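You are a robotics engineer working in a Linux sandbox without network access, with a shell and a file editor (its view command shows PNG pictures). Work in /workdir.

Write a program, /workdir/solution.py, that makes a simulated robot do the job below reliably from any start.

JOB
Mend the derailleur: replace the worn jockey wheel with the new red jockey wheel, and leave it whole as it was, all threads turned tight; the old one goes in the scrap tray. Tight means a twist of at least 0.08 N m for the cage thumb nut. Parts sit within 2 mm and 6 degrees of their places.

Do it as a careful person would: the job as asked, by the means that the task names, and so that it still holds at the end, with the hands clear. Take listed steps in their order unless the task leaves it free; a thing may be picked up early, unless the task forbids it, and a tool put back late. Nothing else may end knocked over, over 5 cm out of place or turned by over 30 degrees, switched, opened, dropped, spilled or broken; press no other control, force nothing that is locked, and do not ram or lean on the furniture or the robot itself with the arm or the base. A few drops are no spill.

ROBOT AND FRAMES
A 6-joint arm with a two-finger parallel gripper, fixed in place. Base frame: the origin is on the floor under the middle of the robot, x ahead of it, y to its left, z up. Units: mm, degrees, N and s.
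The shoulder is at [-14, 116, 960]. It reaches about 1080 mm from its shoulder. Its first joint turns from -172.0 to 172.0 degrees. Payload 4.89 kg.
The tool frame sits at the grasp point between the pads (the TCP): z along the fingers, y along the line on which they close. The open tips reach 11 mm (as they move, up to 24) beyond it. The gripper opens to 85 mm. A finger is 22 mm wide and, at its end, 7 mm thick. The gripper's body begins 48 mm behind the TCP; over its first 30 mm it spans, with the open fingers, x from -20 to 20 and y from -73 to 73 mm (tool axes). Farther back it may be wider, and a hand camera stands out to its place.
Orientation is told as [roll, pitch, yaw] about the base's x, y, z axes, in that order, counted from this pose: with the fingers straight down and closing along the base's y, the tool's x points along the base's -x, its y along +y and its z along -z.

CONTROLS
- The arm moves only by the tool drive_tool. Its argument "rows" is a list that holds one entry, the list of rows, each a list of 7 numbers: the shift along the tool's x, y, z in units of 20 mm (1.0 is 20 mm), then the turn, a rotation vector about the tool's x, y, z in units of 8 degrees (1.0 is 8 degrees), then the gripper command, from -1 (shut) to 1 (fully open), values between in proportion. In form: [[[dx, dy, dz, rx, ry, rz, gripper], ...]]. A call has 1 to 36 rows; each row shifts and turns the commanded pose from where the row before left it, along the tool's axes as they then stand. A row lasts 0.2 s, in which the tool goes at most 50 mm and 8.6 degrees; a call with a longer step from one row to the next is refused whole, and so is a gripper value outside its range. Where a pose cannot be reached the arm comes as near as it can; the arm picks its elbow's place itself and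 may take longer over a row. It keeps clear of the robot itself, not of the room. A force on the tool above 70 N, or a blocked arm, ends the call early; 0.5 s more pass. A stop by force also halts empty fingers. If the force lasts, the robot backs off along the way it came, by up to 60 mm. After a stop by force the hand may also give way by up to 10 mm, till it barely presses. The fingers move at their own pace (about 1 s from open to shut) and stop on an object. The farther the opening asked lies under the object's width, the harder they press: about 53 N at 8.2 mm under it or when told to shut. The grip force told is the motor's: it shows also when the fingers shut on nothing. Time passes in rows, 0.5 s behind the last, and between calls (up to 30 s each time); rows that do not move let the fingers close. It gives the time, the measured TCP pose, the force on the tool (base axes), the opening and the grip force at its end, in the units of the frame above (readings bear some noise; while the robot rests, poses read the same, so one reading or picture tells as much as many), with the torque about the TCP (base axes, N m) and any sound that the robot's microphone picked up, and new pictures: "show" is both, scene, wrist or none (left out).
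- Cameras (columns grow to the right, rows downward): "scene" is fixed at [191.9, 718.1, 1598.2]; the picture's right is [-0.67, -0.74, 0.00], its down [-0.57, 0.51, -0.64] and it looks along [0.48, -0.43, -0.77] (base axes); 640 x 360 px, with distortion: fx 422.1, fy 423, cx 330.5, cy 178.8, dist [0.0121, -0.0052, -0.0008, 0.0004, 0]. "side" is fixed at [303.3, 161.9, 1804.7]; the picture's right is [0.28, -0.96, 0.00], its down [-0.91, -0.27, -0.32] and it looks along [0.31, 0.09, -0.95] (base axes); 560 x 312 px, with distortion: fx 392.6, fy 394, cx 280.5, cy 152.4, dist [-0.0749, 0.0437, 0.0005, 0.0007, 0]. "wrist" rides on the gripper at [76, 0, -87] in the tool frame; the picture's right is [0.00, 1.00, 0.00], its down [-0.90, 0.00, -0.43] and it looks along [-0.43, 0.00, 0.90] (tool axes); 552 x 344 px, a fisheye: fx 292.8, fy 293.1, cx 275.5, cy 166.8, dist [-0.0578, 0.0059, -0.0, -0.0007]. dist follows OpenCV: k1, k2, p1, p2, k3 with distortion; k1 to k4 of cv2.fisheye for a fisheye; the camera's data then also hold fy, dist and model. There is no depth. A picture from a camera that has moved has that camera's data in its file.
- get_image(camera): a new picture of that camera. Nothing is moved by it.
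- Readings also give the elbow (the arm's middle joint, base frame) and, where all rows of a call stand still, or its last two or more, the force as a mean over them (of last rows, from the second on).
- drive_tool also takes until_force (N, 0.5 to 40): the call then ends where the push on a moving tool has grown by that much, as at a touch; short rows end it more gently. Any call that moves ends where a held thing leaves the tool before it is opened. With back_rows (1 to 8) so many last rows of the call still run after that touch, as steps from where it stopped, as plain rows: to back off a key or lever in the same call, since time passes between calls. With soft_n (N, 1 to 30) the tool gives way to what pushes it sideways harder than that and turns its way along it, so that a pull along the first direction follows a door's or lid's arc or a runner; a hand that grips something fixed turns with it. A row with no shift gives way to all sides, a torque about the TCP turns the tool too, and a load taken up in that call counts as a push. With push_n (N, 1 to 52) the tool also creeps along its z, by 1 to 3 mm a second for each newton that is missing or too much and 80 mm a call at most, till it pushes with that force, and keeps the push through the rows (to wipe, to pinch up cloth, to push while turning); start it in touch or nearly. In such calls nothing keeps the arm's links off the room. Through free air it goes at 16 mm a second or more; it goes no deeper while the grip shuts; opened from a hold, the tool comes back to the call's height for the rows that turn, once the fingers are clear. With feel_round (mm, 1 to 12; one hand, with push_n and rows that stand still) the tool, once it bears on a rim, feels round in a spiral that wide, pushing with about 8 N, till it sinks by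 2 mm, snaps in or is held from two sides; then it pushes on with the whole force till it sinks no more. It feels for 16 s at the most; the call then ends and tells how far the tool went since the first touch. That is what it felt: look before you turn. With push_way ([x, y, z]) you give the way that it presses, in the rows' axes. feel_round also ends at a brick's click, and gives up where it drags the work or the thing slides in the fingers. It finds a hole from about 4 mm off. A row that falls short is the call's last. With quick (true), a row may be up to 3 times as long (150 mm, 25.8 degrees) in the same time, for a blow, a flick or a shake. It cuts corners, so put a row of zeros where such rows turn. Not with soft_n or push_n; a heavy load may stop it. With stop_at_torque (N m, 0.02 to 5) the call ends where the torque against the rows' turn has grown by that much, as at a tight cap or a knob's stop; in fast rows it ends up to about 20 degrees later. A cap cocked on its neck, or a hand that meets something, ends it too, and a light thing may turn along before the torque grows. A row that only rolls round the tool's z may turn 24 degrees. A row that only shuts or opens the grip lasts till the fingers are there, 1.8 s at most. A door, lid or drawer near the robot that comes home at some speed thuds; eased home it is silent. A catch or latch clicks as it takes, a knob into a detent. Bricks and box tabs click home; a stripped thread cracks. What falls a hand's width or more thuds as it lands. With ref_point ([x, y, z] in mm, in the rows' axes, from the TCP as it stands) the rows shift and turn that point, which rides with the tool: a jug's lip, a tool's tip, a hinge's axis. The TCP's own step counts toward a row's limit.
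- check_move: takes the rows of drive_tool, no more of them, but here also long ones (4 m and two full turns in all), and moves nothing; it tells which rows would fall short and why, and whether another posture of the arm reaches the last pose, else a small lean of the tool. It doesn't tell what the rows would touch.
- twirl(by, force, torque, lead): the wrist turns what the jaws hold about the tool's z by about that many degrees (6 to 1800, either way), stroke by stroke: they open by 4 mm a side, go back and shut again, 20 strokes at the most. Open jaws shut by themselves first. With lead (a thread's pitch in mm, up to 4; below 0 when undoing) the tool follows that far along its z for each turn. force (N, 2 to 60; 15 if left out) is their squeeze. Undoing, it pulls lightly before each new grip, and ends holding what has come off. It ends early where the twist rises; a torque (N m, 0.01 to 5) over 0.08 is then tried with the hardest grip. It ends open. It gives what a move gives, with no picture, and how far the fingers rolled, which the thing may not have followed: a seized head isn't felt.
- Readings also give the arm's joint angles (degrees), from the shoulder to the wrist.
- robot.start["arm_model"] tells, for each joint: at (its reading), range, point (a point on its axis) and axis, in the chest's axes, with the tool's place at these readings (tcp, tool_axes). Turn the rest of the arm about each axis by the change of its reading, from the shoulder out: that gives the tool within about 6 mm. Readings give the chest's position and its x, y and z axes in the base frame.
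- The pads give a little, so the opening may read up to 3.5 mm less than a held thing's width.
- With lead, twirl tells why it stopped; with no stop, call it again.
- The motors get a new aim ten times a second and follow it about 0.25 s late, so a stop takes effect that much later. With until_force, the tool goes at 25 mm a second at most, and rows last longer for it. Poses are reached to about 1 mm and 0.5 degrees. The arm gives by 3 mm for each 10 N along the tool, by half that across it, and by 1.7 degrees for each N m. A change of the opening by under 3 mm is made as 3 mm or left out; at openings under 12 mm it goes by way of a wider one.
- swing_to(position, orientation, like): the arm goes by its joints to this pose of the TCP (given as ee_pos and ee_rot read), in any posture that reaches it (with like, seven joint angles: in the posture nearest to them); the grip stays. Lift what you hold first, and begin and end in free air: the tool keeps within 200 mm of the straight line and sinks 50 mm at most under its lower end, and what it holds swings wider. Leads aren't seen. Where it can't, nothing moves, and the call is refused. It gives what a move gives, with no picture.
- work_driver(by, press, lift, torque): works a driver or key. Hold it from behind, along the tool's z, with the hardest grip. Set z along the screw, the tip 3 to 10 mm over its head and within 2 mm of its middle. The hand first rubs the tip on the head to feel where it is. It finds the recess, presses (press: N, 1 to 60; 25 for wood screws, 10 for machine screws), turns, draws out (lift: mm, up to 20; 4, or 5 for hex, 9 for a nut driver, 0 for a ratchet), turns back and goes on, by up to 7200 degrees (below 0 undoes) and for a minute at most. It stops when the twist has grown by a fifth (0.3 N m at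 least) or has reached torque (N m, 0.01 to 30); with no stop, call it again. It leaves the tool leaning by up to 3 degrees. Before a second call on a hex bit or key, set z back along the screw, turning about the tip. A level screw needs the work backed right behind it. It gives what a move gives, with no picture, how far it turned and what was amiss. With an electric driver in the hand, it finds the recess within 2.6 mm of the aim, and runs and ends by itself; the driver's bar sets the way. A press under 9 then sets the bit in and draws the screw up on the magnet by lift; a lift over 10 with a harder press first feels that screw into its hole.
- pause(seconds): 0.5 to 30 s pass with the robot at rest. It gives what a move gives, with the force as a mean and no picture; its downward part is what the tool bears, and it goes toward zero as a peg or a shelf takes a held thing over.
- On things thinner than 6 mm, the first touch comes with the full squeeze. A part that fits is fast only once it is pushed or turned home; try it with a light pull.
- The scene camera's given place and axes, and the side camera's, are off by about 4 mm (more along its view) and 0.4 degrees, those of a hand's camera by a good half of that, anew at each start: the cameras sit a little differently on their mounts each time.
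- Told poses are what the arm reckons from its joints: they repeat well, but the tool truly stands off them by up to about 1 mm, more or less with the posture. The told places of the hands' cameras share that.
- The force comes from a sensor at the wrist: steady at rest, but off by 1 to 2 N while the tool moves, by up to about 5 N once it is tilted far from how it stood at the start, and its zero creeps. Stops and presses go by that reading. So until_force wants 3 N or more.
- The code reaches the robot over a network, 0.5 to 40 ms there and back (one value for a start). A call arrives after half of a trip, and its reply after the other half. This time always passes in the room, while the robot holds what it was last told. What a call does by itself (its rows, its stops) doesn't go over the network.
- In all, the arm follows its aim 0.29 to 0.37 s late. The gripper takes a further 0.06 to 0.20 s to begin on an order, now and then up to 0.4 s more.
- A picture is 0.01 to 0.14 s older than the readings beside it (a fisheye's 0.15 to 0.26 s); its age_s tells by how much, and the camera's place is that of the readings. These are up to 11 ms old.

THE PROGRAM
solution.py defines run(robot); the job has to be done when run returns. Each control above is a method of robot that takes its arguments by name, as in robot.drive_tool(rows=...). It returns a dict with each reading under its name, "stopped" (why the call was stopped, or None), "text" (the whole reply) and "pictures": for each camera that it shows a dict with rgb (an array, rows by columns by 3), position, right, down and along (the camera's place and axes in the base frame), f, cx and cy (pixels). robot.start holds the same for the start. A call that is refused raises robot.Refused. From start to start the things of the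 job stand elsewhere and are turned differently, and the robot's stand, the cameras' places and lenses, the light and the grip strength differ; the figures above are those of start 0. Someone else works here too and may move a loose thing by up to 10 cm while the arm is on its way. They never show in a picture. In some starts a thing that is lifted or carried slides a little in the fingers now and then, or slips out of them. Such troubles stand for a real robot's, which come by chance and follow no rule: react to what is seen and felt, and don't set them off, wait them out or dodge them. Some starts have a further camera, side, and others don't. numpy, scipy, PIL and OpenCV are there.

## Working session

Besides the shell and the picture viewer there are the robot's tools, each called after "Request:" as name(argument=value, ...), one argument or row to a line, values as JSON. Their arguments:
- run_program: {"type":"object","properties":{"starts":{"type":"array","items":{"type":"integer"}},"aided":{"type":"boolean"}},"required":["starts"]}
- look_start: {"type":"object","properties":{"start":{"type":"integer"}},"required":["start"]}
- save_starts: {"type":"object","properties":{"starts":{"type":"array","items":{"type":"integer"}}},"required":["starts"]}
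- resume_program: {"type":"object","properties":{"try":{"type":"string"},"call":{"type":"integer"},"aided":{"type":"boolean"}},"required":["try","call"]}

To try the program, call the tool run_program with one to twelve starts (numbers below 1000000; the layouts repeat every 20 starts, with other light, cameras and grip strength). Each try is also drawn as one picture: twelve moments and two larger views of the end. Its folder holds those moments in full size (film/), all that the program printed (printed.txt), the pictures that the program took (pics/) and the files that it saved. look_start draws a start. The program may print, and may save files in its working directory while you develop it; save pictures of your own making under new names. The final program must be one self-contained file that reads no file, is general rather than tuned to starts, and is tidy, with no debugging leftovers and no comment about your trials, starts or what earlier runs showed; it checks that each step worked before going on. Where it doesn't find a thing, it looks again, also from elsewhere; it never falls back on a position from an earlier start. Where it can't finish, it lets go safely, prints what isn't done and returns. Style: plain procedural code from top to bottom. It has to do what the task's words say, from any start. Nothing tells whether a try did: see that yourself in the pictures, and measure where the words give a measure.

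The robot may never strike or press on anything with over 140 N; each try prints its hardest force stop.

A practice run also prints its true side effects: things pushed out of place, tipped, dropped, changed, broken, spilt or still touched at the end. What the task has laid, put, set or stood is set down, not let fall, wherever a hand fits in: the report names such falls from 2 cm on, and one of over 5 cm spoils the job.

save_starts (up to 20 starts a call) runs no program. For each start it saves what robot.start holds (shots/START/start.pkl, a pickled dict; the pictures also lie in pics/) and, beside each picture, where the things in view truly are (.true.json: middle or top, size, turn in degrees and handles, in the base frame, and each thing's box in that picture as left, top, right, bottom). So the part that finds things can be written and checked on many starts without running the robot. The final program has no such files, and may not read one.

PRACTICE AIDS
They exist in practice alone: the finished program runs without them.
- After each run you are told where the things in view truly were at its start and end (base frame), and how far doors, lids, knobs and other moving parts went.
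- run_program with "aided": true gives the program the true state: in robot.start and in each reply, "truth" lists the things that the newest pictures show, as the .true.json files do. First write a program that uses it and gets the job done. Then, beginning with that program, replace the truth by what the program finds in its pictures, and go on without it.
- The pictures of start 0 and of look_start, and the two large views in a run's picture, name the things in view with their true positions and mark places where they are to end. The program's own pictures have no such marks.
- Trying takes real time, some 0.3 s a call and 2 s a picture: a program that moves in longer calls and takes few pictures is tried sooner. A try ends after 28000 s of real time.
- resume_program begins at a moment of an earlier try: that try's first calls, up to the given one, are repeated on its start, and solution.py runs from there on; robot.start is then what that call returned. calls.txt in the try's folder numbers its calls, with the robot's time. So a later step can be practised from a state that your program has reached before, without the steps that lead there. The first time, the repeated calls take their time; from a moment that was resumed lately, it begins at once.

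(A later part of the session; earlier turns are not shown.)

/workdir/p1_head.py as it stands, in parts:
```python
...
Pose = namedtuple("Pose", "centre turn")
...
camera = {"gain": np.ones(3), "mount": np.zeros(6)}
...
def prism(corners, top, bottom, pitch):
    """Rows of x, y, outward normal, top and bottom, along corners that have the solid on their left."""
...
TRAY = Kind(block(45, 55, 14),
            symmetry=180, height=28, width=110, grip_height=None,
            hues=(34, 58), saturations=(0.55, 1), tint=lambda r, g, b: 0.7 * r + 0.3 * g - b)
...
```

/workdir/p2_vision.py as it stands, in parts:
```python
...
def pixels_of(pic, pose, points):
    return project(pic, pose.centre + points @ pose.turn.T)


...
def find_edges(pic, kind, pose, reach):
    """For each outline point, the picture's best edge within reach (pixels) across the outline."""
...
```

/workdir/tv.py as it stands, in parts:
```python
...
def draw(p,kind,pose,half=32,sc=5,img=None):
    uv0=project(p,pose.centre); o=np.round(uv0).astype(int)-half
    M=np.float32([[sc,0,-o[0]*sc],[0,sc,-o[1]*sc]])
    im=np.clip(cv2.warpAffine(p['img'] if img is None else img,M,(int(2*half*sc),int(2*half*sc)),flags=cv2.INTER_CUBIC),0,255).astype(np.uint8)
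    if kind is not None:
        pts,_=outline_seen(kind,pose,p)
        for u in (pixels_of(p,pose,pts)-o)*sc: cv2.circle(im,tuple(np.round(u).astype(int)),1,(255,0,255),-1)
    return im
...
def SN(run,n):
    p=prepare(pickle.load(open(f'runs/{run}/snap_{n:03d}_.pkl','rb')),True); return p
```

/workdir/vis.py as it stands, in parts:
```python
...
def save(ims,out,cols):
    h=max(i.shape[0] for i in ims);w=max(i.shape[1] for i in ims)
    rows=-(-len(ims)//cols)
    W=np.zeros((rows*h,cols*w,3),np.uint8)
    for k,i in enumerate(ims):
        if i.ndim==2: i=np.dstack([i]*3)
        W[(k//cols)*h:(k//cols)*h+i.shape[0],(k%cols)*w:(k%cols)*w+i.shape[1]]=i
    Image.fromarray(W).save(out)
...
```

```bash
cd /workdir && cat p4_job.py p9_dev.py build.sh show.sh tv.py
```

```text
# ---------------------------------------------------------------- the steps of the job

def new_thing(name, kind, pose):
    return {"name": name, "kind": kind, "pose": pose, "blocked": []}


def find_bench(robot):
    """Find the board from afar, then look down on it."""
    board = None
    for name in list(robot.start["pictures"]):
        board = board or find_board(snap(robot, name))
    for yaw in (0, 45, -45):
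        if board is None:
            move(robot, at_height(hand["aim"].centre, robot.start["ee_pos"][2] + 120), yawed(yaw))
            board = find_board(snap(robot))
    if board is None:
        raise Trouble("the board is not to be seen")
    hand["opening"] = 85
    move(robot, at_height(board.centre - board.turn @ [25, 0, 0], max(board.centre[2] + 310, hand["aim"].centre[2])), board.turn)
    board = find_board(snap(robot)) or board
    bench.update(board=board, travel=board.centre[2] - BOARD_TOP + TRAVEL + 15)


def fit_studs(pics, centre, turn):
    """Fit the pair of nuts and the wrist camera's mount together; the nuts' height is taken as given."""
    def poses_of(v):
        camera["mount"] = v[3:]
        line = turn @ yawed(v[2])
        return [Pose(centre + [v[0], v[1], 0] + line @ [0, side * STUD_SPACING / 2, 0], line) for side in (-1, 1)]

    fitted, support = fit_outlines(NUT, pics, poses_of, [10, 10, 5, 3, 3, 4, 0.3, 0.3, 0.3], (16, 12, 8, 5, 3, 2, 2))
    if support < 0.6:
        camera["mount"] = np.zeros(6)
        raise Trouble("the thumb nuts do not show clearly")
    first, second = poses_of(fitted)
    return Pose((first.centre + second.centre) / 2, first.turn)


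def measure_derailleur(robot):
    """Find the studs by their nuts, learn the camera's mount on them, and feel the heights to restore."""
    find_bench(robot)
    board = bench["board"]
    overview = view_from(robot, board.centre - board.turn @ [40, 0, 0], 150, sides=(-60, 60))
    nuts = []
    for _ in range(2):
        rough = search(NUT, overview, board.centre, 140, board.centre[2] - BOARD_TOP + np.arange(-24, 25, 6), nuts)
        nuts.append(refine(NUT, overview, rough, [4, 4, 8, 0.01, 0.01, 0.01]).pose.centre)
    line = nuts[1] - nuts[0]
    if abs(np.linalg.norm(line) - STUD_SPACING) > 8:
        raise Trouble("the two thumb nuts are not to be seen")
    yaw = nearest_yaw(np.degrees(np.arctan2(-line[0], line[1])), 180, yaw_of(board.turn))
    jig = Pose((nuts[0] + nuts[1]) / 2, yawed(yaw))
    pics = list(overview)
    for yaw, ahead in ((-90, 0), (0, 20), (90, 0)):
        travel(robot, jig.centre + jig.turn @ [ahead, 0, 0], jig.turn @ yawed(yaw))
        pics.append(snap(robot))
    jig = fit_studs(pics, *jig)
    arm = jig.turn @ [0, STUD_SPACING / 2, 0]
    top = feel_height(robot, jig.centre + arm + NUT.height / 2 * UP, jig.turn, slow=12)
    jig = fit_studs(pics, at_height(jig.centre, top - NUT.height / 2), jig.turn)
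    arm = jig.turn @ [0, STUD_SPACING / 2, 0]
    studs = [jig.centre - arm, jig.centre + arm]
    studs.sort(key=lambda stud: -max(colour_share(WORN_WHEEL, pics, Pose(stud + WHEEL_SEAT * UP, yawed(yaw)))
                                     for yaw in range(0, 33, 4)))
    board = Pose(at_height(board.centre, jig.centre[2] + BOARD_TOP), board.turn)
    bench.update(jig=jig, studs=studs, board=board, travel=jig.centre[2] + TRAVEL,
                 nuts=[new_thing("thumb nut", NUT, Pose(stud, jig.turn)) for stud in studs],
                 plate=new_thing("cage plate", PLATE, plate_seat(jig)),
                 worn=new_thing("worn wheel", WORN_WHEEL, Pose(studs[0] + WHEEL_SEAT * UP, jig.turn @ yawed(180))))
    for key, name, kind in (("new", "new wheel", NEW_WHEEL), ("tray", "scrap tray", TRAY), ("rests", "plate's rests", RESTS)):
        bench[key] = new_thing(name, kind, search(kind, overview, board.centre, 340, resting_heights(kind, 6)[2:5]))


def plate_seat(jig):
    return Pose(jig.centre + PLATE_SEAT * UP, jig.turn @ yawed(90))


def parking_spot(robot, near, radius):
    """A bare spot of the board on the robot's side of the jig."""
    return free_spot(robot, near - bench["jig"].turn @ [115, 0, 0], radius)


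def twirl_nut(robot, stud, lift, **options):
    """Centre the open fingers on a nut that is lift above its seat, and twirl it. Gives the reply's text."""
    move(robot, stud + (lift + NUT.grip_height) * UP, bench["jig"].turn, step=2)
    reply = note(robot.twirl(**options), fresh_aim=True)
    hand["opening"] = NUT.width + 10
    if reply["finger_gap"] < NUT.width - 4:
        raise Trouble("the thumb nut is not on its stud")
    return reply["text"]


def undo_nut(robot, nut, stud):
    """Twirl a nut off its stud and lift it."""
    lift = np.clip(nut["pose"].centre[2] - stud[2], 0, THREAD_START)
    if reach_for(robot, stud + (lift + NUT.grip_height) * UP, bench["jig"].turn, NUT.width + 10, slow=12):
        raise Trouble("something is in the fingers' way to the thumb nut")
    for force in (30, 30, 30, 40, 60, 60, 60):
        if "come off" in twirl_nut(robot, stud, lift, by=-1800, force=force, lead=-THREAD_PITCH):
            grip(robot, nut, Pose(hand["pose"].centre - NUT.grip_height * UP, hand["pose"].turn))
            rise(robot)
            return
        lift = min(lift + 2.2 * THREAD_PITCH, THREAD_START)
    raise Trouble("a thumb nut does not come off")


def park_nut(robot, nut, stud):
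    """Take a nut off its stud, or from wherever it has got to, and stand it on the board."""
    spot = parking_spot(robot, stud, 38)
    pose = locate(robot, nut)
    on = [other for other in bench["studs"] if np.linalg.norm(pose.centre - other - 3 * UP) < 5]
    if on:
        undo_nut(robot, nut, on[0])
    else:
        pick(robot, nut)
    set_down(robot, spot, bench["board"].turn @ yawed(90 if nut["kind"] is LYING_NUT else 0))


def take_off_plate(robot):
    plate, rests = bench["plate"], locate(robot, bench["rests"])
    locate(robot, plate)
    pick(robot, plate)
    yaw = nearest_yaw(yaw_of(rests.turn), 180, yaw_of(hand["pose"].turn))
    set_down(robot, rests.centre + RESTS.height / 2 * UP, yawed(yaw))


def in_tray(pose):
    tray = bench["tray"]["pose"]
    return np.all(np.abs((pose.centre - tray.centre) @ tray.turn) < [28, 38, 10])


def scrap_worn_wheel(robot):
    worn, tray = bench["worn"], bench["tray"]
    locate(robot, tray)
    if not in_tray(locate(robot, worn)):
        bench.setdefault("wheel turn", worn["pose"].turn)
        pick(robot, worn)
        pose = locate(robot, tray)
        yaw = nearest_yaw(yaw_of(pose.turn), 180, yaw_of(bench["board"].turn))
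        set_down(robot, at_height(pose.centre, bench["board"].centre[2] + TRAY_FLOOR), yawed(yaw))
        if not in_tray(locate(robot, worn)):
            raise Trouble("the worn wheel is not in the tray")


def fit_new_wheel(robot):
    wheel = bench["new"]
    seat = Pose(bench["studs"][0] + WHEEL_SEAT * UP, bench["wheel turn"])
    locate(robot, wheel)
    pick(robot, wheel)
    thread_on(robot, seat, slack=1.5)
    if np.linalg.norm(locate(robot, wheel).centre - seat.centre) > 2.5:
        raise Trouble("the new wheel is not on its seat")


def fit_plate(robot):
    plate, seat = bench["plate"], plate_seat(bench["jig"])
    locate(robot, plate)
    pick(robot, plate)
    thread_on(robot, seat, slack=0.5)
    top = seat.centre + PLATE.height / 2 * UP
    for end in (-18, 18):
        if abs(feel_height(robot, top + seat.turn @ [end, 0, 0], seat.turn) - top[2]) > 1.0:
            raise Trouble("the cage plate is not on its seat")


def fit_nut(robot, nut, stud):
    jig = bench["jig"]
    if apart(locate(robot, nut).centre, stud) < 4 or nut["kind"] is not NUT:
        park_nut(robot, nut, jig.centre)
        locate(robot, nut)
    for _ in range(3):
        if nut["kind"] is not NUT:
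            tip_nut(robot, nut)
            locate(robot, nut)
    if nut["kind"] is not NUT:
        raise Trouble("a thumb nut does not stand up")
    pick(robot, nut)
    thread_on(robot, Pose(stud + THREAD_START * UP, jig.turn), slack=3)
    lift = THREAD_START
    for _ in range(6):
        if "rose to the torque" in twirl_nut(robot, stud, lift, by=1800, force=20, lead=THREAD_PITCH, torque=NUT_TORQUE):
            break
        lift = max(lift - 2.2 * THREAD_PITCH, 0)
    else:
        raise Trouble("a thumb nut does not come tight")
    top = stud + NUT.height / 2 * UP
    if abs(feel_height(robot, top, jig.turn) - top[2]) > 1.0:
        raise Trouble("a thumb nut is tight short of its seat")
    nut["pose"] = Pose(stud, jig.turn)


def free_hand(robot):
    """Set a held part down on the bare board, and draw the hand back."""
    if hand["part"]:
        size = np.ptp(hand["part"]["kind"].outline[:, 0])
        spot = parking_spot(robot, bench["jig"].centre, min(size / 2 + 25, 42))
        turn = bench["board"].turn @ yawed(90 if hand["part"]["kind"] is PLATE else 0)
        lower(robot, spot, turn, slow=25, beyond=10)
        let_go(robot)
    if "travel" in bench:
        rise(robot)


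def attempt(robot, step, *arguments):
    """Do a step, and start it afresh after trouble. Tells whether it worked."""
    for _ in range(ATTEMPTS):
        try:
            free_hand(robot)
            step(robot, *arguments)
            return True
        except (Trouble, robot.Refused) as trouble:
            print(f"Trouble: {trouble}.")
    return False


def clear_away(robot):
    move(robot, at_height(hand["aim"].centre, max(hand["aim"].centre[2], bench.get("travel", 0) + 100)))


def run(robot):
    hand.update(part=None, opening=85)
    note(robot.start, fresh_aim=True)
    undone = ["find the derailleur"]
    if attempt(robot, measure_derailleur):
        pairs = list(zip(bench["nuts"], bench["studs"]))
        steps = [*(("take off a thumb nut", park_nut, *pair) for pair in pairs),
                 ("take off the cage plate", take_off_plate),
                 ("put the worn wheel in the scrap tray", scrap_worn_wheel),
                 ("fit the new wheel", fit_new_wheel),
                 ("fit the cage plate", fit_plate),
                 *(("screw a thumb nut tight", fit_nut, *pair) for pair in pairs),
                 ("see that the worn wheel lies in the tray", scrap_worn_wheel)]
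        while steps and attempt(robot, *steps[0][1:]):
            steps.pop(0)
        undone = [step[0] for step in steps]
    attempt(robot, clear_away)
    print("Not done: " + "; ".join(undone) + "." if undone else "The derailleur is mended.")


# ---- dev only: logging
import pickle as _pk, time as _tm
_L=open('log.txt','w'); _S={'n':0,'truth':[],'calls':0}
def _log(*a): print(*a,file=_L,flush=True)
def _f(x,n=1): return '('+' '.join(f'{v:.{n}f}' for v in np.ravel(x))+')'
def _p(p): return _f(p.centre)+_f(Rotation.from_matrix(p.turn).as_euler('xyz',degrees=True)) if isinstance(p,Pose) else str(p)
_NAMES={id(NUT):'nut',id(LYING_NUT):'thumb',id(UPTURNED_NUT):'cage t',id(PLATE):'plate',id(WORN_WHEEL):'worn',id(NEW_WHEEL):'red j',id(TRAY):'tray',id(RESTS):'rests'}
def _true(kind,c):
    ts=[t for t in _S['truth'] or [] if _NAMES[id(kind)] in t['name'] and 'centre' in t]
    if not ts: return ''
    t=min(ts,key=lambda t:np.linalg.norm(np.array(t['centre'])-c)); return f"TRUE {_f(t['centre'],0)} y{t['yaw']} t{t['tilt']}"
_STD=('clock','ee_pos','ee_rot','wrist_force','ft_torque','finger_gap','grasp_force','joint angles','elbow','chest position','chest axes','mean force',"joints allow a turn about the tool's z of")
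class _Proxy:
    def __init__(s,r): s._r=r; s.start=r.start; s.Refused=r.Refused
    def __getattr__(s,name):
        def call(**k):
            r=getattr(s._r,name)(**k); _S['calls']+=1
            if name=='get_image':
                _S['truth']=r.get('truth'); _S['n']+=1
                p=dict(r['pictures'][k['camera']]); p.update(truth=r.get('truth'),mount=camera['mount'].copy(),ee=tuple(hand['pose']),gap=hand['reply']['finger_gap'],held=tuple(hand['held']) if hand['part'] else None)
                _pk.dump(p,open(f"snap_{_S['n']:03d}_.pkl",'wb')); _log(f"      #{_S['calls']} pic {_S['n']}")
            else:
                ex=[l[:200] for l in r['text'].split('\n') if l.split(':')[0] not in _STD and not l.startswith('truth')]
                _log(f"      #{_S['calls']}",name[:5],{a:b for a,b in k.items() if a!='rows'} or '','t',r['clock'],_f(r['ee_pos']),_f(r['ee_rot']),'F',_f(r.get('mean force',r['wrist_force'])),'Tz',r['ft_torque'][2],'gap',r['finger_gap'],r['grasp_force'],' | '.join(ex).replace('stopped: the force on the tool changed by as much as was asked','TOUCH'))
            return r
        return call
def _wrap(name,fmt,pre=None):
    f=globals()[name]
    def g(*a,**k):
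        if pre: _log(pre(*a,**k))
        try: r=f(*a,**k)
        except Trouble as t:
            if pre: _log('TROUBLE',t)
            raise
        if fmt: _log(fmt(r,*a,**k))
        return r
    globals()[name]=g
_wrap('refine',lambda r,k,pics,*a:f"      refine {_NAMES[id(k)]} {_p(r[0])} sup {r[1]:.2f}")
_wrap('recognise',lambda r,k,pics,*a:f"    recog {_NAMES[id(k)]} {_p(r[0])} sup {r[1]:.2f} col {colour_share(k,pics,r[0]):.2f}")
_wrap('locate',lambda r,ro,t:f"  LOCATE {t['name']} {_p(r)} {_true(t['kind'],r.centre)}")
_wrap('see_held',lambda r,ro:f"  HELD {hand['part']['name']} {_p(hand['held'])} world {_p(held_pose())} {_true(hand['part']['kind'],held_pose().centre)}")
_wrap('fit_studs',lambda r,*a:f"  STUDS {_p(r)} mount {_f(camera['mount'],2)} {_true(PLATE,r.centre)}")
_wrap('feel_height',lambda r,ro,p,*a,**k:f"  FEEL {r:.2f} diff {r-p[2]:.2f}")
_wrap('lower',lambda r,*a,**k:f"  LOWER left {r:.1f}")
_wrap('let_go',None,lambda *a:f"   LETGO {_p(held_pose())}")
_wrap('free_spot',lambda r,*a,**k:f"  SPOT {_f(r)}")
for _n in ('measure_derailleur','park_nut','tip_nut','take_off_plate','scrap_worn_wheel','fit_new_wheel','fit_plate','fit_nut'):
    _wrap(_n,None,lambda *a,_n=_n:f"STEP {_n} call {_S['calls']} t {hand['reply']['clock']}")
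_run=run
def run(robot): _run(_Proxy(robot)); _log('END',hand['reply']['clock'])
#!/bin/sh
cd /workdir; cat p1_head.py p2_vision.py p3_motion.py p4_job.py "$@" > solution.py; python3 -c "import solution" ; rm -f log.txt; wc -l solution.py
#!/bin/sh
# short view of a log
grep -v "^      " $1/log.txt | grep -v "recog\|SPOT\|LETGO" | sed 's/(-\?0.0 -\?0.0 /(/; s/TRUE //; s/LOCATE/LOC/' | cut -c1-150
import glob,pickle,sys,time
exec(open('p1_head.py').read()); exec(open('p2_vision.py').read())
import vis
def LD(s,n,run='009'):
    f=glob.glob(f'runs/{run}_start{s}/snap_{n:03d}_*.pkl')
    if not f: return None
    p=prepare(pickle.load(open(f[0],'rb')),True); p['name']=f[0].split('snap_')[1][:-4]; return p
def tr(p,name): return [np.array(t['centre']) for t in p['truth'] if name in t['name'] and 'centre' in t]
def orth(p,c,half,step): return np.clip(sample(p['img'],project(p,level_grid(np.array(c,float),half,step))),0,255).astype(np.uint8)
def draw(p,kind,pose,half=32,sc=5,img=None):
    uv0=project(p,pose.centre); o=np.round(uv0).astype(int)-half
    M=np.float32([[sc,0,-o[0]*sc],[0,sc,-o[1]*sc]])
    im=np.clip(cv2.warpAffine(p['img'] if img is None else img,M,(int(2*half*sc),int(2*half*sc)),flags=cv2.INTER_CUBIC),0,255).astype(np.uint8)
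    if kind is not None:
        pts,_=outline_seen(kind,pose,p)
        for u in (pixels_of(p,pose,pts)-o)*sc: cv2.circle(im,tuple(np.round(u).astype(int)),1,(255,0,255),-1)
    return im
def calib(s,ns=(2,3,4,5)):
    pics=[LD(s,n) for n in ns]; C=tr(pics[0],'plate')[0].copy(); C[2]=824
    def poses(v):
        camera['mount']=v[4:]
        T=yawed(v[3]); return [Pose(C+v[:3]+T@[0,y,0],T) for y in(-37,37)]
    v,sup=fit_outlines(NUT,pics,poses,np.array([10,10,.01,5,3,3,3,.3,.3,.3]),(10,8,5,3,2,2))
    return pics,poses(v),v,sup
def eul(T): return Rotation.from_matrix(T).as_euler('xyz',degrees=True).round(1)
def SN(run,n):
    p=prepare(pickle.load(open(f'runs/{run}/snap_{n:03d}_.pkl','rb')),True); return p
```

```bash
cd /workdir && ./show.sh runs/011_start8; cat t10.py; ls runs; cat shots/0/pics/000_scene.true.json | head -80
```

```text
STEP measure_derailleur call 0 t 0.0
  STUDS (630.2 350.2 827.0)(-0.0) mount (-0.99 1.04 2.03 -0.24 -0.10 -0.07) (630 350 815) y-90.0 t0
  FEEL 830.98 diff -3.03
  STUDS (630.2 350.2 824.0)(-0.0) mount (-0.97 -0.27 4.76 -0.24 -0.10 -0.06) (630 350 815) y-90.0 t0
STEP park_nut call 20 t 30.7
  LOC thumb nut (629.9 313.0 824.6)(-0.0) (630 313 824) y-90.0 t0
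  LOWER left 0.8
STEP park_nut call 45 t 252.2
  LOC thumb nut (629.7 387.3 824.5)(-0.0) (630 387 824) y-90.0 t0
  LOWER left 1.2
STEP take_off_plate call 70 t 478.1
  LOC plate's rests (534.7 550.3 759.9)(89.7) 
  LOC cage plate (630.4 350.4 815.6)(89.9) (630 350 815) y-90.0 t0
  LOWER left -1.9
STEP scrap_worn_wheel call 91 t 515.0
  LOC scrap tray (635.3 125.4 765.3)(0.0) (635 125 766) y-90.0 t0
  LOC worn wheel (630.3 313.5 810.2)(-179.7) (630 313 810) y-90.0 t0
  LOC scrap tray (635.4 125.4 765.6)(0.0) (635 125 766) y-90.0 t0
  LOWER left 0.3
  LOC worn wheel (635.0 126.6 760.5)(-179.9) (635 126 760) y-90.0 t0
STEP fit_new_wheel call 120 t 556.8
  LOC new wheel (625.2 550.5 768.2)(16.4) (625 550 768) y-90.0 t0
  HELD new wheel (-0.9 0.4 -19.3)(-0.2 0.3 16.7) world (630.5 313.4 850.5)(-0.1 0.0 16.5) (630 313 850) y-90.0 t0
  LOWER left 0.3
  LOC new wheel (630.2 313.5 810.2)(16.3) (630 312 810) y-90.0 t0
STEP fit_plate call 143 t 596.0
  LOC cage plate (535.8 550.9 765.5)(89.9) (536 551 765) y-90.0 t0
  HELD cage plate (-0.2 -0.0 -23.2)(-0.1 0.2 -0.1) world (630.1 350.3 846.9)(0.1 0.3 89.9) (630 350 847) y-90.0 t0
  LOWER left 0.5
  FEEL 816.58 diff -0.40
  FEEL 816.38 diff -0.60
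STEP fit_nut call 176 t 654.2
  LOC thumb nut (516.8 313.0 758.6)(0.0) (516 313 759) y-112.0 t0
  HELD thumb nut (0.2 0.3 -20.4)(0.1 0.1 -0.1) world (631.3 313.6 849.0)(0.0) (630 313 850) y-112.0 t1
  LOWER left 4.9
  FEEL 830.78 diff -0.20
STEP fit_nut call 209 t 869.8
  LOC thumb nut (515.2 386.6 759.3)(-0.0) (515 387 759) y-112.0 t0
  HELD thumb nut (1.7 0.1 -23.5)(0.2 -1.2 -0.1) world (631.7 387.1 846.1)(0.3 -1.3 0.1) (630 387 848) y-112.0 t0
  LOWER left 3.6
  FEEL 830.78 diff -0.20
STEP scrap_worn_wheel call 242 t 1074.8
  LOC scrap tray (635.5 125.4 765.9)(-0.0) (635 125 766) y-90.0 t0
  LOC worn wheel (635.2 126.5 760.5)(179.8) (635 126 760) y-90.0 t0
END 1084.9
exec(open('tv.py').read())
ims=[]
for R in ('011_start7','011_start8'):
    camera['mount']=SN(R,20)['mount']
    for ns in ((18,19),(3,4),(9,10)):
        ps=[SN(R,n) for n in ns]
        for tint in (None,lambda r,g,b:200*(b-0.8*g)/(b+g+15)):
            K=TRAY._replace(outline=block(55,95,7),hues=(180,225),saturations=(.15,.55),tint=tint,height=14)
            q=search(K,ps,np.array([630,350,0.]),70,[759])
            f=refine(K,ps,q,[4,4,.01,.01,.01,5]); g=refine(K,ps,q,[4,4,4,.01,.01,5]); print(R,ns,f.pose.centre.round(2),eul(f.pose.turn),round(f.support,2),round(colour_share(K,ps,f.pose),2),g.pose.centre.round(2),round(g.support,2))
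        if ns[0]==18 and R[-1]=='7': ims+=[draw(p,K,f.pose,170,2) for p in ps]
vis.save(ims,'v/a.png',2)
002_start0
003_start0
004_start0
005_start0
006_start0
007_start0
008_start0
009_start1
009_start10
009_start15
009_start2
009_start3
009_start4
009_start5
009_start6
010_start7
011_start7
011_start8
{"time_s": 0.0, "things": [{"name": "black jockey wheel", "centre": [630.0, 387.0, 810.0], "size": [46.0, 46.0, 8.0], "yaw": -90.0, "tilt": 0, "foot_top_z": [806.0, 814.0], "box": [294, 207, 315, 225]}, {"name": "red jockey wheel", "centre": [625.0, 550.0, 768.0], "size": [46.0, 46.0, 8.0], "yaw": -90.0, "tilt": 0, "foot_top_z": [764.0, 772.0], "box": [238, 261, 259, 281]}, {"name": "cage plate", "centre": [630.0, 350.0, 815.0], "size": [100.0, 26.0, 3.0], "yaw": -90.0, "tilt": 0, "foot_top_z": [814.0, 817.0], "box": [298, 194, 335, 220]}, {"name": "cage thumb nut", "centre": [630.0, 387.0, 824.0], "size": [19.0, 19.0, 14.0], "yaw": -90.0, "tilt": 0, "foot_top_z": [817.0, 831.0], "box": [300, 207, 309, 216]}, {"name": "cage thumb nut", "centre": [630.0, 313.0, 824.0], "size": [19.0, 19.0, 14.0], "yaw": -90.0, "tilt": 0, "foot_top_z": [817.0, 831.0], "box": [325, 190, 334, 198]}, {"name": "worn jockey wheel", "centre": [630.0, 313.0, 810.0], "size": [46.0, 46.0, 8.0], "yaw": -90.0, "tilt": 0, "foot_top_z": [806.0, 814.0], "box": [319, 192, 340, 206]}, {"name": "scrap", "top": [635.0, 125.0, 756.0], "size": [104.0, 84.0], "yaw": -90.0}, {"name": "derailleur board", "centre": [615.0, 350.0, 754.0], "size": [640.0, 300.0, 28.0], "yaw": -90.0, "tilt": 0, "foot_top_z": [740.0, 767.0], "box": [168, 130, 456, 364]}]}
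```

View /workdir/start0/pics/000_scene.png

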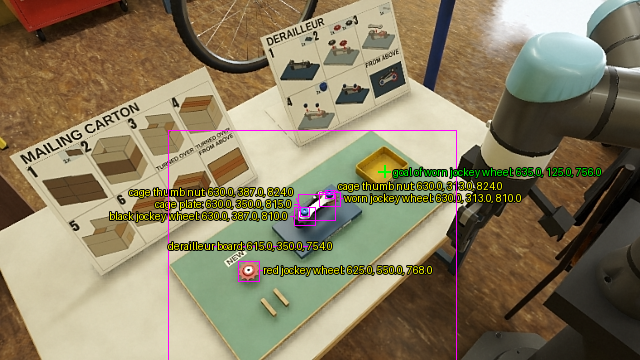

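```bash
cd /workdir && grep -n "" runs/011_start8/log.txt | sed -n '/STEP fit_new_wheel/,$p' | grep -v "refine\|pic " | cut -c1-260 | head -130
```

```text
165:STEP fit_new_wheel call 120 t 556.8
166:      #121 drive  t 560.8 (656.3 515.8 869.9) (-0.1 0.0 -0.2) F (0.3 -0.9 0.3) Tz -0.01 gap 84.7 0.1 
168:      #123 drive  t 562.3 (656.0 586.1 869.7) (-0.1 0.0 -0.2) F (0.7 -0.7 1.1) Tz 0.01 gap 84.7 0.1 
171:    recog red j (625.2 550.5 768.2)(0.0 0.0 16.4) sup 0.99 col 1.00
172:  LOCATE new wheel (625.2 550.5 768.2)(0.0 0.0 16.4) TRUE (625 550 768) y-90.0 t0
173:      #125 drive  t 564.4 (626.2 550.8 869.5) (0.0 0.0 -0.2) F (-0.2 0.2 1.0) Tz 0.01 gap 58.1 0.0 
174:      #126 drive  t 565.2 (626.2 550.9 869.4) (-0.1 0.0 -0.2) F (-0.3 0.1 0.8) Tz 0.01 gap 58.1 0.0 
175:      #127 drive {'until_force': 5} t 568.9 (626.6 550.7 799.2) (-0.1 0.0 -0.2) F (0.2 -0.4 0.7) Tz 0.02 gap 58.1 0.1 
176:      #128 drive {'until_force': 3} t 572.1 (626.2 550.7 787.3) (-0.1 0.0 -0.2) F (-0.1 -0.5 1.2) Tz 0.01 gap 58.1 0.0 
177:      #129 drive  t 574.0 (626.1 550.6 787.5) (0.3 -0.2 -0.2) F (-0.2 -0.8 1.1) Tz 0.02 gap 46.1 23.8 
178:      #130 drive {'until_force': 12} t 576.1 (626.3 550.5 812.8) (0.3 -0.2 -0.2) F (0.2 0.5 -0.1) Tz -0.01 gap 46.1 24.1 
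179:      #131 drive  t 577.5 (626.6 550.7 869.9) (0.2 0.3 -0.2) F (0.4 -0.6 0.0) Tz -0.01 gap 46.1 24.3 
180:      #132 drive  t 580.0 (631.3 313.0 869.8) (0.2 -0.2 -0.2) F (-0.1 0.2 1.3) Tz 0.0 gap 46.1 24.2 
184:  HELD new wheel (-0.9 0.4 -19.3)(-0.2 0.3 16.7) world (630.5 313.4 850.5)(-0.1 0.0 16.5) TRUE (630 313 850) y-90.0 t0
185:      #134 drive  t 581.2 (632.2 312.8 869.7) (0.2 -0.2 -0.2) F (-0.2 -0.1 1.5) Tz 0.01 gap 46.1 24.3 
186:      #135 drive {'until_force': 5} t 582.5 (631.3 312.8 854.8) (0.2 -0.1 -0.2) F (0.0 -0.9 0.5) Tz 0.01 gap 46.1 24.2 
187:      #136 drive {'until_force': 3} t 588.9 (631.5 312.9 829.6) (0.2 -0.2 -0.2) F (-0.2 -0.2 0.8) Tz 0.01 gap 46.1 23.5 stopped in row 29: the force on the tool changed by as much as was asked; the commanded pose now lies on the row's line, as far along as
188:  LOWER left 0.3
189:   LETGO (630.7 313.3 810.3)(-0.1 0.0 16.5)
190:      #137 drive  t 590.1 (631.5 312.9 829.6) (0.2 -0.2 -0.2) F (-0.4 -0.5 0.5) Tz 0.03 gap 55.9 0.1 
191:      #138 drive {'until_force': 12} t 592.2 (631.2 313.0 855.0) (0.2 -0.1 -0.2) F (-0.8 -0.5 0.8) Tz 0.01 gap 55.9 0.0 
192:      #139 drive  t 593.3 (631.1 312.7 869.1) (0.2 -0.2 -0.2) F (-0.2 -0.1 -0.3) Tz -0.02 gap 55.9 0.1 
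193:      #140 drive  t 594.5 (660.8 278.2 868.4) (0.0 0.1 0.2) F (-0.4 0.1 0.6) Tz 0.01 gap 84.7 0.1 
195:      #142 drive  t 596.0 (660.3 348.4 868.7) (-0.1 0.1 0.2) F (-0.3 -1.1 0.7) Tz 0.0 gap 84.7 0.1 
198:    recog red j (630.2 313.5 810.2)(0.0 -0.0 16.3) sup 1.00 col 1.00
199:  LOCATE new wheel (630.2 313.5 810.2)(0.0 -0.0 16.3) TRUE (630 312 810) y-90.0 t0
200:STEP fit_plate call 143 t 596.0
201:      #144 drive  t 599.0 (565.3 515.4 869.1) (-0.1 0.0 0.2) F (-0.6 -0.3 0.2) Tz 0.0 gap 84.7 0.1 
203:      #146 drive  t 600.5 (565.2 585.6 868.9) (-0.1 0.1 0.2) F (0.2 -0.6 0.3) Tz 0.01 gap 84.7 0.0 
206:    recog plate (535.8 550.9 765.5)(0.0 -0.0 89.9) sup 0.96 col 1.00
207:  LOCATE cage plate (535.8 550.9 765.5)(0.0 -0.0 89.9) TRUE (536 551 765) y-90.0 t0
208:      #148 drive  t 605.1 (535.9 550.4 869.2) (0.1 -0.2 89.6) F (0.1 0.3 -0.4) Tz 0.01 gap 28.1 0.1 
209:      #149 drive  t 606.0 (535.9 550.5 869.1) (0.1 -0.2 89.5) F (0.1 0.3 -0.3) Tz 0.0 gap 28.1 0.0 
210:      #150 drive {'until_force': 5} t 609.6 (536.0 551.1 797.5) (0.1 -0.2 89.5) F (-0.5 0.7 0.3) Tz 0.0 gap 28.1 0.1 
211:      #151 drive {'until_force': 3} t 612.3 (535.9 551.1 788.6) (0.1 -0.2 89.5) F (0.1 0.4 1.4) Tz 0.01 gap 28.1 0.0 
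212:      #152 drive  t 613.6 (535.9 551.2 788.8) (0.1 -0.2 90.0) F (-0.2 0.3 1.1) Tz 0.02 gap 16.1 25.6 
213:      #153 drive {'until_force': 12} t 615.6 (535.8 551.0 813.9) (0.1 -0.2 90.0) F (-0.3 -0.5 0.0) Tz -0.01 gap 16.1 25.0 
214:      #154 drive  t 617.1 (535.3 550.8 870.2) (0.2 0.1 90.0) F (0.3 -1.1 0.2) Tz -0.02 gap 16.1 25.3 
215:      #155 drive  t 619.5 (630.2 350.6 870.1) (0.2 0.1 90.0) F (-0.1 0.0 0.8) Tz 0.01 gap 16.1 25.3 
244:  HELD cage plate (-0.2 -0.0 -23.2)(-0.1 0.2 -0.1) world (630.1 350.3 846.9)(0.1 0.3 89.9) TRUE (630 350 847) y-90.0 t0
245:      #157 drive  t 622.5 (630.3 350.7 869.9) (0.2 0.1 90.0) F (0.0 0.0 0.8) Tz 0.0 gap 16.1 25.7 
246:      #158 drive {'until_force': 5} t 623.7 (629.8 350.6 857.4) (0.2 0.1 90.0) F (0.2 -0.2 0.6) Tz 0.01 gap 16.1 25.7 
247:      #159 drive {'until_force': 3} t 628.6 (630.1 350.7 839.2) (0.2 0.1 90.0) F (-0.3 0.2 1.3) Tz 0.01 gap 16.1 25.0 stopped in row 22: the force on the tool changed by as much as was asked; the commanded pose now lies on the row's line, as far along as t
248:  LOWER left 0.5
249:   LETGO (630.0 350.4 816.0)(0.1 0.3 89.9)
250:      #160 drive  t 629.7 (630.1 350.7 839.1) (0.2 0.1 90.0) F (0.1 0.1 0.8) Tz 0.01 gap 25.7 0.0 
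251:      #161 drive {'until_force': 12} t 631.8 (630.0 350.9 864.5) (0.2 0.1 90.0) F (0.1 -0.9 0.5) Tz -0.02 gap 25.7 0.0 
252:      #162 drive  t 632.8 (629.9 351.1 869.0) (0.2 0.1 90.0) F (-0.3 -0.2 0.1) Tz -0.02 gap 25.7 0.1 
253:      #163 drive  t 633.9 (630.5 332.1 868.7) (0.1 0.0 90.0) F (-0.7 0.3 0.8) Tz 0.0 gap 0.0 33.6 
254:      #164 drive  t 634.7 (630.4 332.2 868.7) (0.2 0.1 90.0) F (-0.4 0.4 0.7) Tz 0.0 gap 0.0 33.3 
255:      #165 drive {'until_force': 5} t 636.4 (630.5 331.5 845.2) (0.2 0.1 90.0) F (-0.7 -0.3 0.8) Tz 0.03 gap 0.0 32.7 
256:      #166 drive {'until_force': 3} t 638.5 (630.8 331.6 840.9) (0.2 0.1 90.0) F (0.3 -0.6 1.3) Tz 0.01 gap 0.0 30.9 stopped in row 8: the force on the tool changed by as much as was asked; the commanded pose now lies on the row's line, as far along as the
257:      #167 drive {'push_n': 4} t 640.4 (630.9 331.6 840.8) (0.1 0.0 90.0) F (-0.2 -0.7 3.5) Tz 0.02 gap 0.0 31.2 
258:      #168 drive {'until_force': 12} t 642.5 (630.4 331.7 865.2) (0.1 0.0 90.0) F (-0.3 -0.3 0.3) Tz 0.0 gap 0.0 33.5 
259:      #169 drive  t 643.5 (630.6 331.7 867.4) (0.2 0.1 90.0) F (-0.2 -0.4 0.3) Tz 0.0 gap 0.0 33.2 
260:  FEEL 816.58 diff -0.40
261:      #170 drive  t 644.8 (629.6 368.2 867.9) (-0.1 -0.4 90.0) F (-0.8 -0.1 0.6) Tz 0.01 gap 0.0 33.2 
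262:      #171 drive  t 645.6 (629.6 368.1 868.1) (-0.1 -0.4 90.0) F (-0.8 -0.1 0.8) Tz 0.0 gap 0.0 33.2 
263:      #172 drive {'until_force': 5} t 647.3 (629.6 368.4 844.7) (-0.1 -0.4 90.0) F (-0.5 0.0 0.4) Tz 0.02 gap 0.0 32.8 
264:      #173 drive {'until_force': 3} t 649.2 (629.9 368.3 840.7) (-0.1 -0.4 90.0) F (-0.5 -0.4 1.1) Tz 0.03 gap 0.0 31.0 stopped in row 7: the force on the tool changed by as much as was asked; the commanded pose now lies on the row's line, as far along as 
265:      #174 drive {'push_n': 4} t 651.1 (629.9 368.3 840.6) (-0.1 -0.3 90.0) F (-0.8 -0.7 3.5) Tz 0.03 gap 0.0 31.3 
266:      #175 drive {'until_force': 12} t 653.1 (629.4 368.0 864.7) (-0.1 -0.4 90.0) F (-0.4 -0.5 0.7) Tz -0.02 gap 0.0 32.9 
267:      #176 drive  t 654.2 (629.4 368.0 867.7) (-0.1 -0.4 90.0) F (-0.7 -0.4 0.2) Tz -0.01 gap 0.0 33.0 
268:  FEEL 816.38 diff -0.60
269:STEP fit_nut call 176 t 654.2
270:      #177 drive  t 657.4 (545.9 278.0 868.7) (-0.1 -0.1 0.0) F (0.2 -0.2 0.5) Tz -0.01 gap 85.2 0.0 
272:      #179 drive  t 658.9 (545.4 348.4 868.3) (-0.2 -0.1 0.1) F (-0.2 -0.6 0.2) Tz 0.0 gap 85.2 0.1 
275:    recog nut (516.8 313.0 758.6)(0.0 -0.0 0.0) sup 0.80 col 1.00
276:  LOCATE thumb nut (516.8 313.0 758.6)(0.0 -0.0 0.0) TRUE (516 313 759) y-112.0 t0
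277:      #181 drive  t 660.6 (516.3 313.7 868.8) (-0.1 -0.2 0.1) F (-0.1 -0.5 0.7) Tz 0.0 gap 30.7 0.1 
278:      #182 drive  t 661.4 (516.4 313.8 868.8) (-0.1 -0.1 0.1) F (0.0 -0.5 0.6) Tz 0.0 gap 30.7 0.0 
279:      #183 drive {'until_force': 5} t 665.1 (517.2 313.7 792.8) (-0.1 -0.1 0.1) F (-0.8 0.2 1.1) Tz 0.02 gap 30.7 0.0 
280:      #184 drive {'until_force': 3} t 669.0 (517.3 314.0 778.8) (-0.1 -0.1 0.1) F (0.2 0.0 1.4) Tz 0.03 gap 30.7 0.0 
281:      #185 drive  t 670.8 (517.3 314.0 778.9) (-0.1 -0.1 0.1) F (0.3 0.1 1.4) Tz 0.03 gap 17.5 23.5 
282:      #186 drive {'until_force': 12} t 672.9 (517.2 313.9 805.2) (-0.1 -0.1 0.1) F (-0.7 -0.2 0.7) Tz 0.0 gap 17.5 23.8 
283:      #187 drive  t 674.5 (516.7 313.7 868.9) (-0.1 -0.1 0.1) F (0.5 -0.1 0.6) Tz -0.01 gap 17.5 24.1 
284:      #188 drive  t 676.2 (631.1 313.3 869.4) (-0.1 -0.1 0.1) F (-0.5 -0.5 0.5) Tz 0.01 gap 17.5 23.7 
288:  HELD thumb nut (0.2 0.3 -20.4)(0.1 0.1 -0.1) world (631.3 313.6 849.0)(-0.0 -0.0 0.0) TRUE (630 313 850) y-112.0 t1
289:      #190 drive  t 677.4 (630.6 312.7 869.4) (-0.1 -0.1 0.1) F (0.1 -0.3 0.7) Tz 0.01 gap 17.5 24.3 
290:      #191 drive {'until_force': 5} t 678.5 (629.5 313.1 859.0) (-0.1 -0.1 0.1) F (0.4 -0.7 1.0) Tz 0.02 gap 17.5 23.8 
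291:      #192 drive {'until_force': 3} t 680.8 (630.0 313.3 854.2) (-0.1 -0.2 0.1) F (0.3 0.2 0.7) Tz 0.01 gap 17.5 24.3 stopped in row 9: the force on the tool changed by as much as was asked; the commanded pose now lies on the row's line, as far along as th
292:  LOWER left 4.9
293:      #193 drive {'push_n': 5, 'feel_round': 3} t 698.9 (629.4 312.7 848.2) (0.2 -0.1 -0.7) F (0.6 -0.0 5.3) Tz 0.0 gap 17.5 23.9 the tool went since the first touch: [-0.9, -0.4, -0.6]
294:   LETGO (629.6 313.1 827.9)(0.3 -0.0 -0.8)
295:      #194 drive  t 700.6 (629.3 312.8 848.2) (0.3 -0.1 -0.7) F (-0.4 -0.3 1.0) Tz 0.01 gap 28.8 0.1 
296:      #195 drive  t 701.6 (630.0 310.3 847.3) (-0.2 0.2 -0.2) F (-0.6 0.6 -0.5) Tz 0.02 gap 28.8 0.0 
297:      #196 twirl {'by': 1800, 'force': 20, 'lead': 0.8, 'torque': 0.15} t 766.6 (628.9 312.9 845.1) (-0.1 -0.3 -129.5) F (0.5 -0.3 1.2) Tz 0.0 gap 26.4 0.0 fingers rolled: 1030.0 | strokes: 7
298:      #197 drive  t 770.9 (629.9 313.1 848.5) (-0.3 -0.2 0.1) F (0.3 -0.3 0.0) Tz 0.0 gap 29.5 0.1 
299:      #198 twirl {'by': 1800, 'force': 20, 'lead': 0.8, 'torque': 0.15} t 836.1 (628.8 313.0 847.3) (0.1 -0.2 -129.6) F (0.1 -0.1 0.1) Tz 0.0 gap 27.6 0.0 fingers rolled: 1030.0 | strokes: 7
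300:      #199 drive  t 840.4 (630.6 313.2 845.8) (0.3 -0.3 -0.2) F (0.1 0.0 0.2) Tz 0.0 gap 27.6 0.0 
301:      #200 twirl {'by': 1800, 'force': 20, 'lead': 0.8, 'torque': 0.15} t 855.3 (628.9 313.3 845.5) (0.3 0.0 -95.1) F (-0.2 0.2 0.4) Tz 0.01 gap 28.1 0.1 fingers rolled: 80.0 | strokes: 3 | stopped: the twist at the wrist rose to the torque asked for
302:      #201 drive {'until_force': 12} t 857.2 (628.5 313.1 868.9) (0.3 0.0 -95.1) F (0.1 -0.5 0.3) Tz -0.02 gap 28.1 0.0 
303:      #202 drive  t 858.3 (628.5 313.1 868.7) (0.3 0.0 -95.1) F (0.1 -0.5 0.2) Tz -0.01 gap 28.1 0.1 
304:      #203 drive  t 861.5 (629.8 313.5 868.9) (0.1 -0.1 -0.2) F (-0.4 -0.6 0.2) Tz -0.01 gap 0.0 32.8 
305:      #204 drive  t 862.4 (629.8 313.5 868.9) (0.1 -0.1 -0.2) F (-0.1 -0.5 0.4) Tz 0.0 gap 0.0 32.9 
306:      #205 drive {'until_force': 5} t 863.4 (630.5 313.1 859.5) (0.0 -0.1 -0.2) F (0.3 0.5 -0.1) Tz 0.01 gap 0.0 32.6 
307:      #206 drive {'until_force': 3} t 865.4 (630.2 313.1 855.1) (0.0 -0.1 -0.2) F (0.3 0.3 0.6) Tz 0.01 gap 0.0 32.6 stopped in row 7: the force on the tool changed by as much as was asked; the commanded pose now lies on the row's line, as far along as the
308:      #207 drive {'push_n': 4} t 867.3 (630.2 313.1 855.0) (0.1 -0.1 -0.2) F (-0.4 -0.0 3.9) Tz 0.03 gap 0.0 31.2 
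309:      #208 drive {'until_force': 12} t 868.7 (630.4 313.1 867.0) (0.1 -0.1 -0.2) F (-0.4 -0.1 -0.7) Tz -0.01 gap 0.0 32.9 
310:      #209 drive  t 869.8 (630.3 313.1 866.8) (0.1 -0.1 -0.2) F (-0.3 -0.0 -0.5) Tz -0.01 gap 0.0 33.0 
311:  FEEL 830.78 diff -0.20
312:STEP fit_nut call 209 t 869.8
313:      #210 drive  t 871.4 (546.0 351.3 868.3) (-0.1 0.3 0.1) F (0.0 -0.4 0.1) Tz 0.0 gap 85.2 0.2 
315:      #212 drive  t 872.9 (544.8 421.6 868.5) (-0.1 0.3 0.1) F (-0.3 -0.6 0.0) Tz 0.0 gap 85.2 0.0 
318:    recog nut (515.2 386.6 759.3)(0.0 -0.0 -0.0) sup 0.82 col 1.00
319:  LOCATE thumb nut (515.2 386.6 759.3)(0.0 -0.0 -0.0) TRUE (515 387 759) y-112.0 t0
320:      #214 drive  t 874.6 (515.2 386.5 868.3) (-0.2 -0.1 0.1) F (0.0 0.1 0.5) Tz 0.0 gap 30.7 0.1 
321:      #215 drive  t 875.4 (515.2 386.7 868.3) (-0.2 -0.1 0.1) F (0.2 0.1 0.6) Tz 0.0 gap 30.7 0.1 
322:      #216 drive {'until_force': 5} t 879.1 (515.2 386.3 795.2) (-0.2 -0.1 0.1) F (0.3 -0.5 0.5) Tz 0.01 gap 30.7 0.1 
323:      #217 drive {'until_force': 3} t 882.9 (515.5 386.3 780.7) (-0.2 -0.1 0.1) F (0.4 -0.2 0.8) Tz 0.01 gap 30.7 0.0 
324:      #218 drive  t 884.4 (515.5 386.3 780.7) (-0.2 -0.1 0.1) F (0.4 -0.2 1.0) Tz 0.01 gap 17.5 20.7 
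325:      #219 drive {'until_force': 12} t 886.4 (515.3 386.5 806.5) (-0.2 -0.1 0.1) F (0.6 -0.3 -0.3) Tz -0.01 gap 17.5 21.3 
326:      #220 drive  t 888.1 (514.9 386.4 870.2) (-0.2 -0.1 0.1) F (0.2 -0.4 -0.1) Tz -0.01 gap 17.5 21.1 
327:      #221 drive  t 889.7 (629.9 386.9 869.5) (0.1 -0.1 0.2) F (-0.3 0.4 0.4) Tz 0.01 gap 17.5 20.7 
331:  HELD thumb nut (1.7 0.1 -23.5)(0.2 -1.2 -0.1) world (631.7 387.1 846.1)(0.3 -1.3 0.1) TRUE (630 387 848) y-112.0 t0
332:      #223 drive  t 890.9 (628.4 386.5 869.6) (0.1 -0.1 0.2) F (0.1 -0.1 0.4) Tz 0.01 gap 17.5 21.0 
333:      #224 drive {'until_force': 5} t 892.0 (628.5 386.6 862.8) (0.1 -0.1 0.2) F (-0.2 -0.4 0.8) Tz 0.02 gap 17.5 20.7 
334:      #225 drive {'until_force': 3} t 894.6 (628.8 386.7 856.0) (0.1 -0.1 0.2) F (0.2 0.5 0.6) Tz 0.0 gap 17.5 20.4 stopped in row 11: the force on the tool changed by as much as was asked; the commanded pose now lies on the row's line, as far along as the
335:  LOWER left 3.6
336:      #226 drive {'push_n': 5, 'feel_round': 3} t 898.2 (629.3 387.3 850.9) (-0.2 0.1 0.1) F (0.8 -0.8 4.3) Tz 0.02 gap 17.5 20.7 the tool went since the first touch: [0.5, 0.3, -5.2] | stopped in row 3: it sank and bears again, or is held from two sides; 
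337:   LETGO (631.0 387.3 827.4)(0.0 -1.1 -0.0)
338:      #227 drive  t 899.2 (629.2 387.2 850.8) (-0.2 0.1 0.1) F (0.5 -0.0 0.9) Tz 0.02 gap 28.8 0.0 
339:      #228 drive  t 900.3 (630.2 386.6 849.8) (-0.2 0.1 0.1) F (-0.1 -0.8 0.9) Tz 0.01 gap 28.8 0.0 
340:      #229 twirl {'by': 1800, 'force': 20, 'lead': 0.8, 'torque': 0.15} t 963.4 (629.1 387.1 848.3) (0.1 -1.0 -130.1) F (0.2 0.4 0.7) Tz 0.0 gap 27.6 0.1 fingers rolled: 1030.0 | strokes: 7
341:      #230 drive  t 967.7 (630.7 387.2 848.3) (0.0 -0.2 0.1) F (0.0 -0.3 -0.5) Tz 0.0 gap 27.6 0.2 
342:      #231 twirl {'by': 1800, 'force': 20, 'lead': 0.8, 'torque': 0.15} t 1033.0 (629.2 387.2 846.2) (0.1 0.1 -129.9) F (0.1 0.1 0.4) Tz -0.01 gap 27.6 0.1 fingers rolled: 1030.0 | strokes: 7
343:      #232 drive  t 1037.2 (630.5 387.5 846.3) (0.2 0.1 -0.3) F (-0.3 0.0 0.4) Tz -0.01 gap 27.6 0.0 
344:      #233 twirl {'by': 1800, 'force': 20, 'lead': 0.8, 'torque': 0.15} t 1060.5 (629.5 387.5 846.1) (-0.4 0.5 -95.4) F (0.0 -0.5 0.4) Tz -0.01 gap 26.9 0.1 fingers rolled: 80.0 | strokes: 4 | stopped: the twist at the wrist rose to the torque asked for
345:      #234 drive {'until_force': 12} t 1062.4 (629.5 387.2 868.9) (-0.4 0.5 -95.4) F (0.4 0.0 0.5) Tz -0.02 gap 30.0 0.1 
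346:      #235 drive  t 1063.4 (629.5 387.2 868.7) (-0.4 0.5 -95.4) F (0.4 -0.3 0.3) Tz -0.02 gap 30.0 0.0 
```

```bash
cd /workdir && sed -n '285,288p;328,331p' runs/011_start8/log.txt | cut -c1-150; cat > t11.py <<'E'
exec(open('tv.py').read())
tint=lambda r,g,b:200*(b-0.8*g)/(b+g+15)
for R in ('011_start7','011_start8'):
    camera['mount']=SN(R,20)['mount']
    ps=[SN(R,n) for n in (3,4,5,6,7,9,10,18,19)]
    C=np.array([630.1,350.1,752.]) if R[-1]=='8' else None
    t=[x for x in ps[0]['truth'] if 'plate' in x['name']][0]; C=np.array(t['centre']); C[2]=752
    res=[]
    for hx in (53.5,54,54.5,55):
      for hy in (93.5,94,94.5,95):
        for top,bot in ((12,0),(13,0),(14,0),(12,1),(13,1)):
            K=TRAY._replace(outline=prism(np.array([(1,-1),(1,1),(-1,1),(-1,-1)])*(hx,hy),top,bot,6),hues=(180,225),saturations=(.15,.55),tint=tint,height=14)
            m=[]
            for p in ps:
                pts,px,ac=find_edges(p,K,Pose(C,np.eye(3)),3)
                m.append(((pixels_of(p,Pose(C,np.eye(3)),pts)-px)*ac).sum(1))
            m=np.concatenate(m); res.append((np.mean(np.minimum(np.abs(m),1.5)).round(3),hx,hy,top,bot,len(m)))
    print(R,C,sorted(res)[:5])
ims=[draw(SN('011_start8',n),None,Pose(np.array([630,350,760.]),np.eye(3)),170,1.5) for n in (3,9,18)]
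vis.save(ims,'v/a.png',3)
E
python3 t11.py
```

```text
      #189 pic 36
      refine nut (631.3 313.6 849.0)(-0.0 -0.0 0.0) sup 0.95
      refine nut (632.5 313.6 847.7)(-0.1 -1.7 0.0) sup 0.95
  HELD thumb nut (0.2 0.3 -20.4)(0.1 0.1 -0.1) world (631.3 313.6 849.0)(-0.0 -0.0 0.0) TRUE (630 313 850) y-112.0 t1
      #222 pic 39
      refine nut (630.0 387.0 848.1)(0.3 0.0 0.1) sup 0.88
      refine nut (631.7 387.1 846.1)(0.3 -1.3 0.1) sup 0.94
  HELD thumb nut (1.7 0.1 -23.5)(0.2 -1.2 -0.1) world (631.7 387.1 846.1)(0.3 -1.3 0.1) TRUE (630 387 848) y-112.0 t0
011_start7 [630. 350. 752.] [(np.float64(0.441), 54.5, 95, 13, 1, 815), (np.float64(0.446), 54.5, 95, 13, 0, 812), (np.float64(0.456), 54.5, 94.5, 13, 1, 806), (np.float64(0.468), 54.5, 94.5, 14, 0, 805), (np.float64(0.472), 54.5, 94.5, 13, 0, 806)]
011_start8 [630. 350. 752.] [(np.float64(0.424), 54.5, 95, 13, 1, 821), (np.float64(0.425), 54.5, 95, 13, 0, 814), (np.float64(0.43), 54.5, 94.5, 14, 0, 808), (np.float64(0.449), 54.5, 94.5, 13, 1, 809), (np.float64(0.461), 54.5, 94.5, 13, 0, 808)]
```

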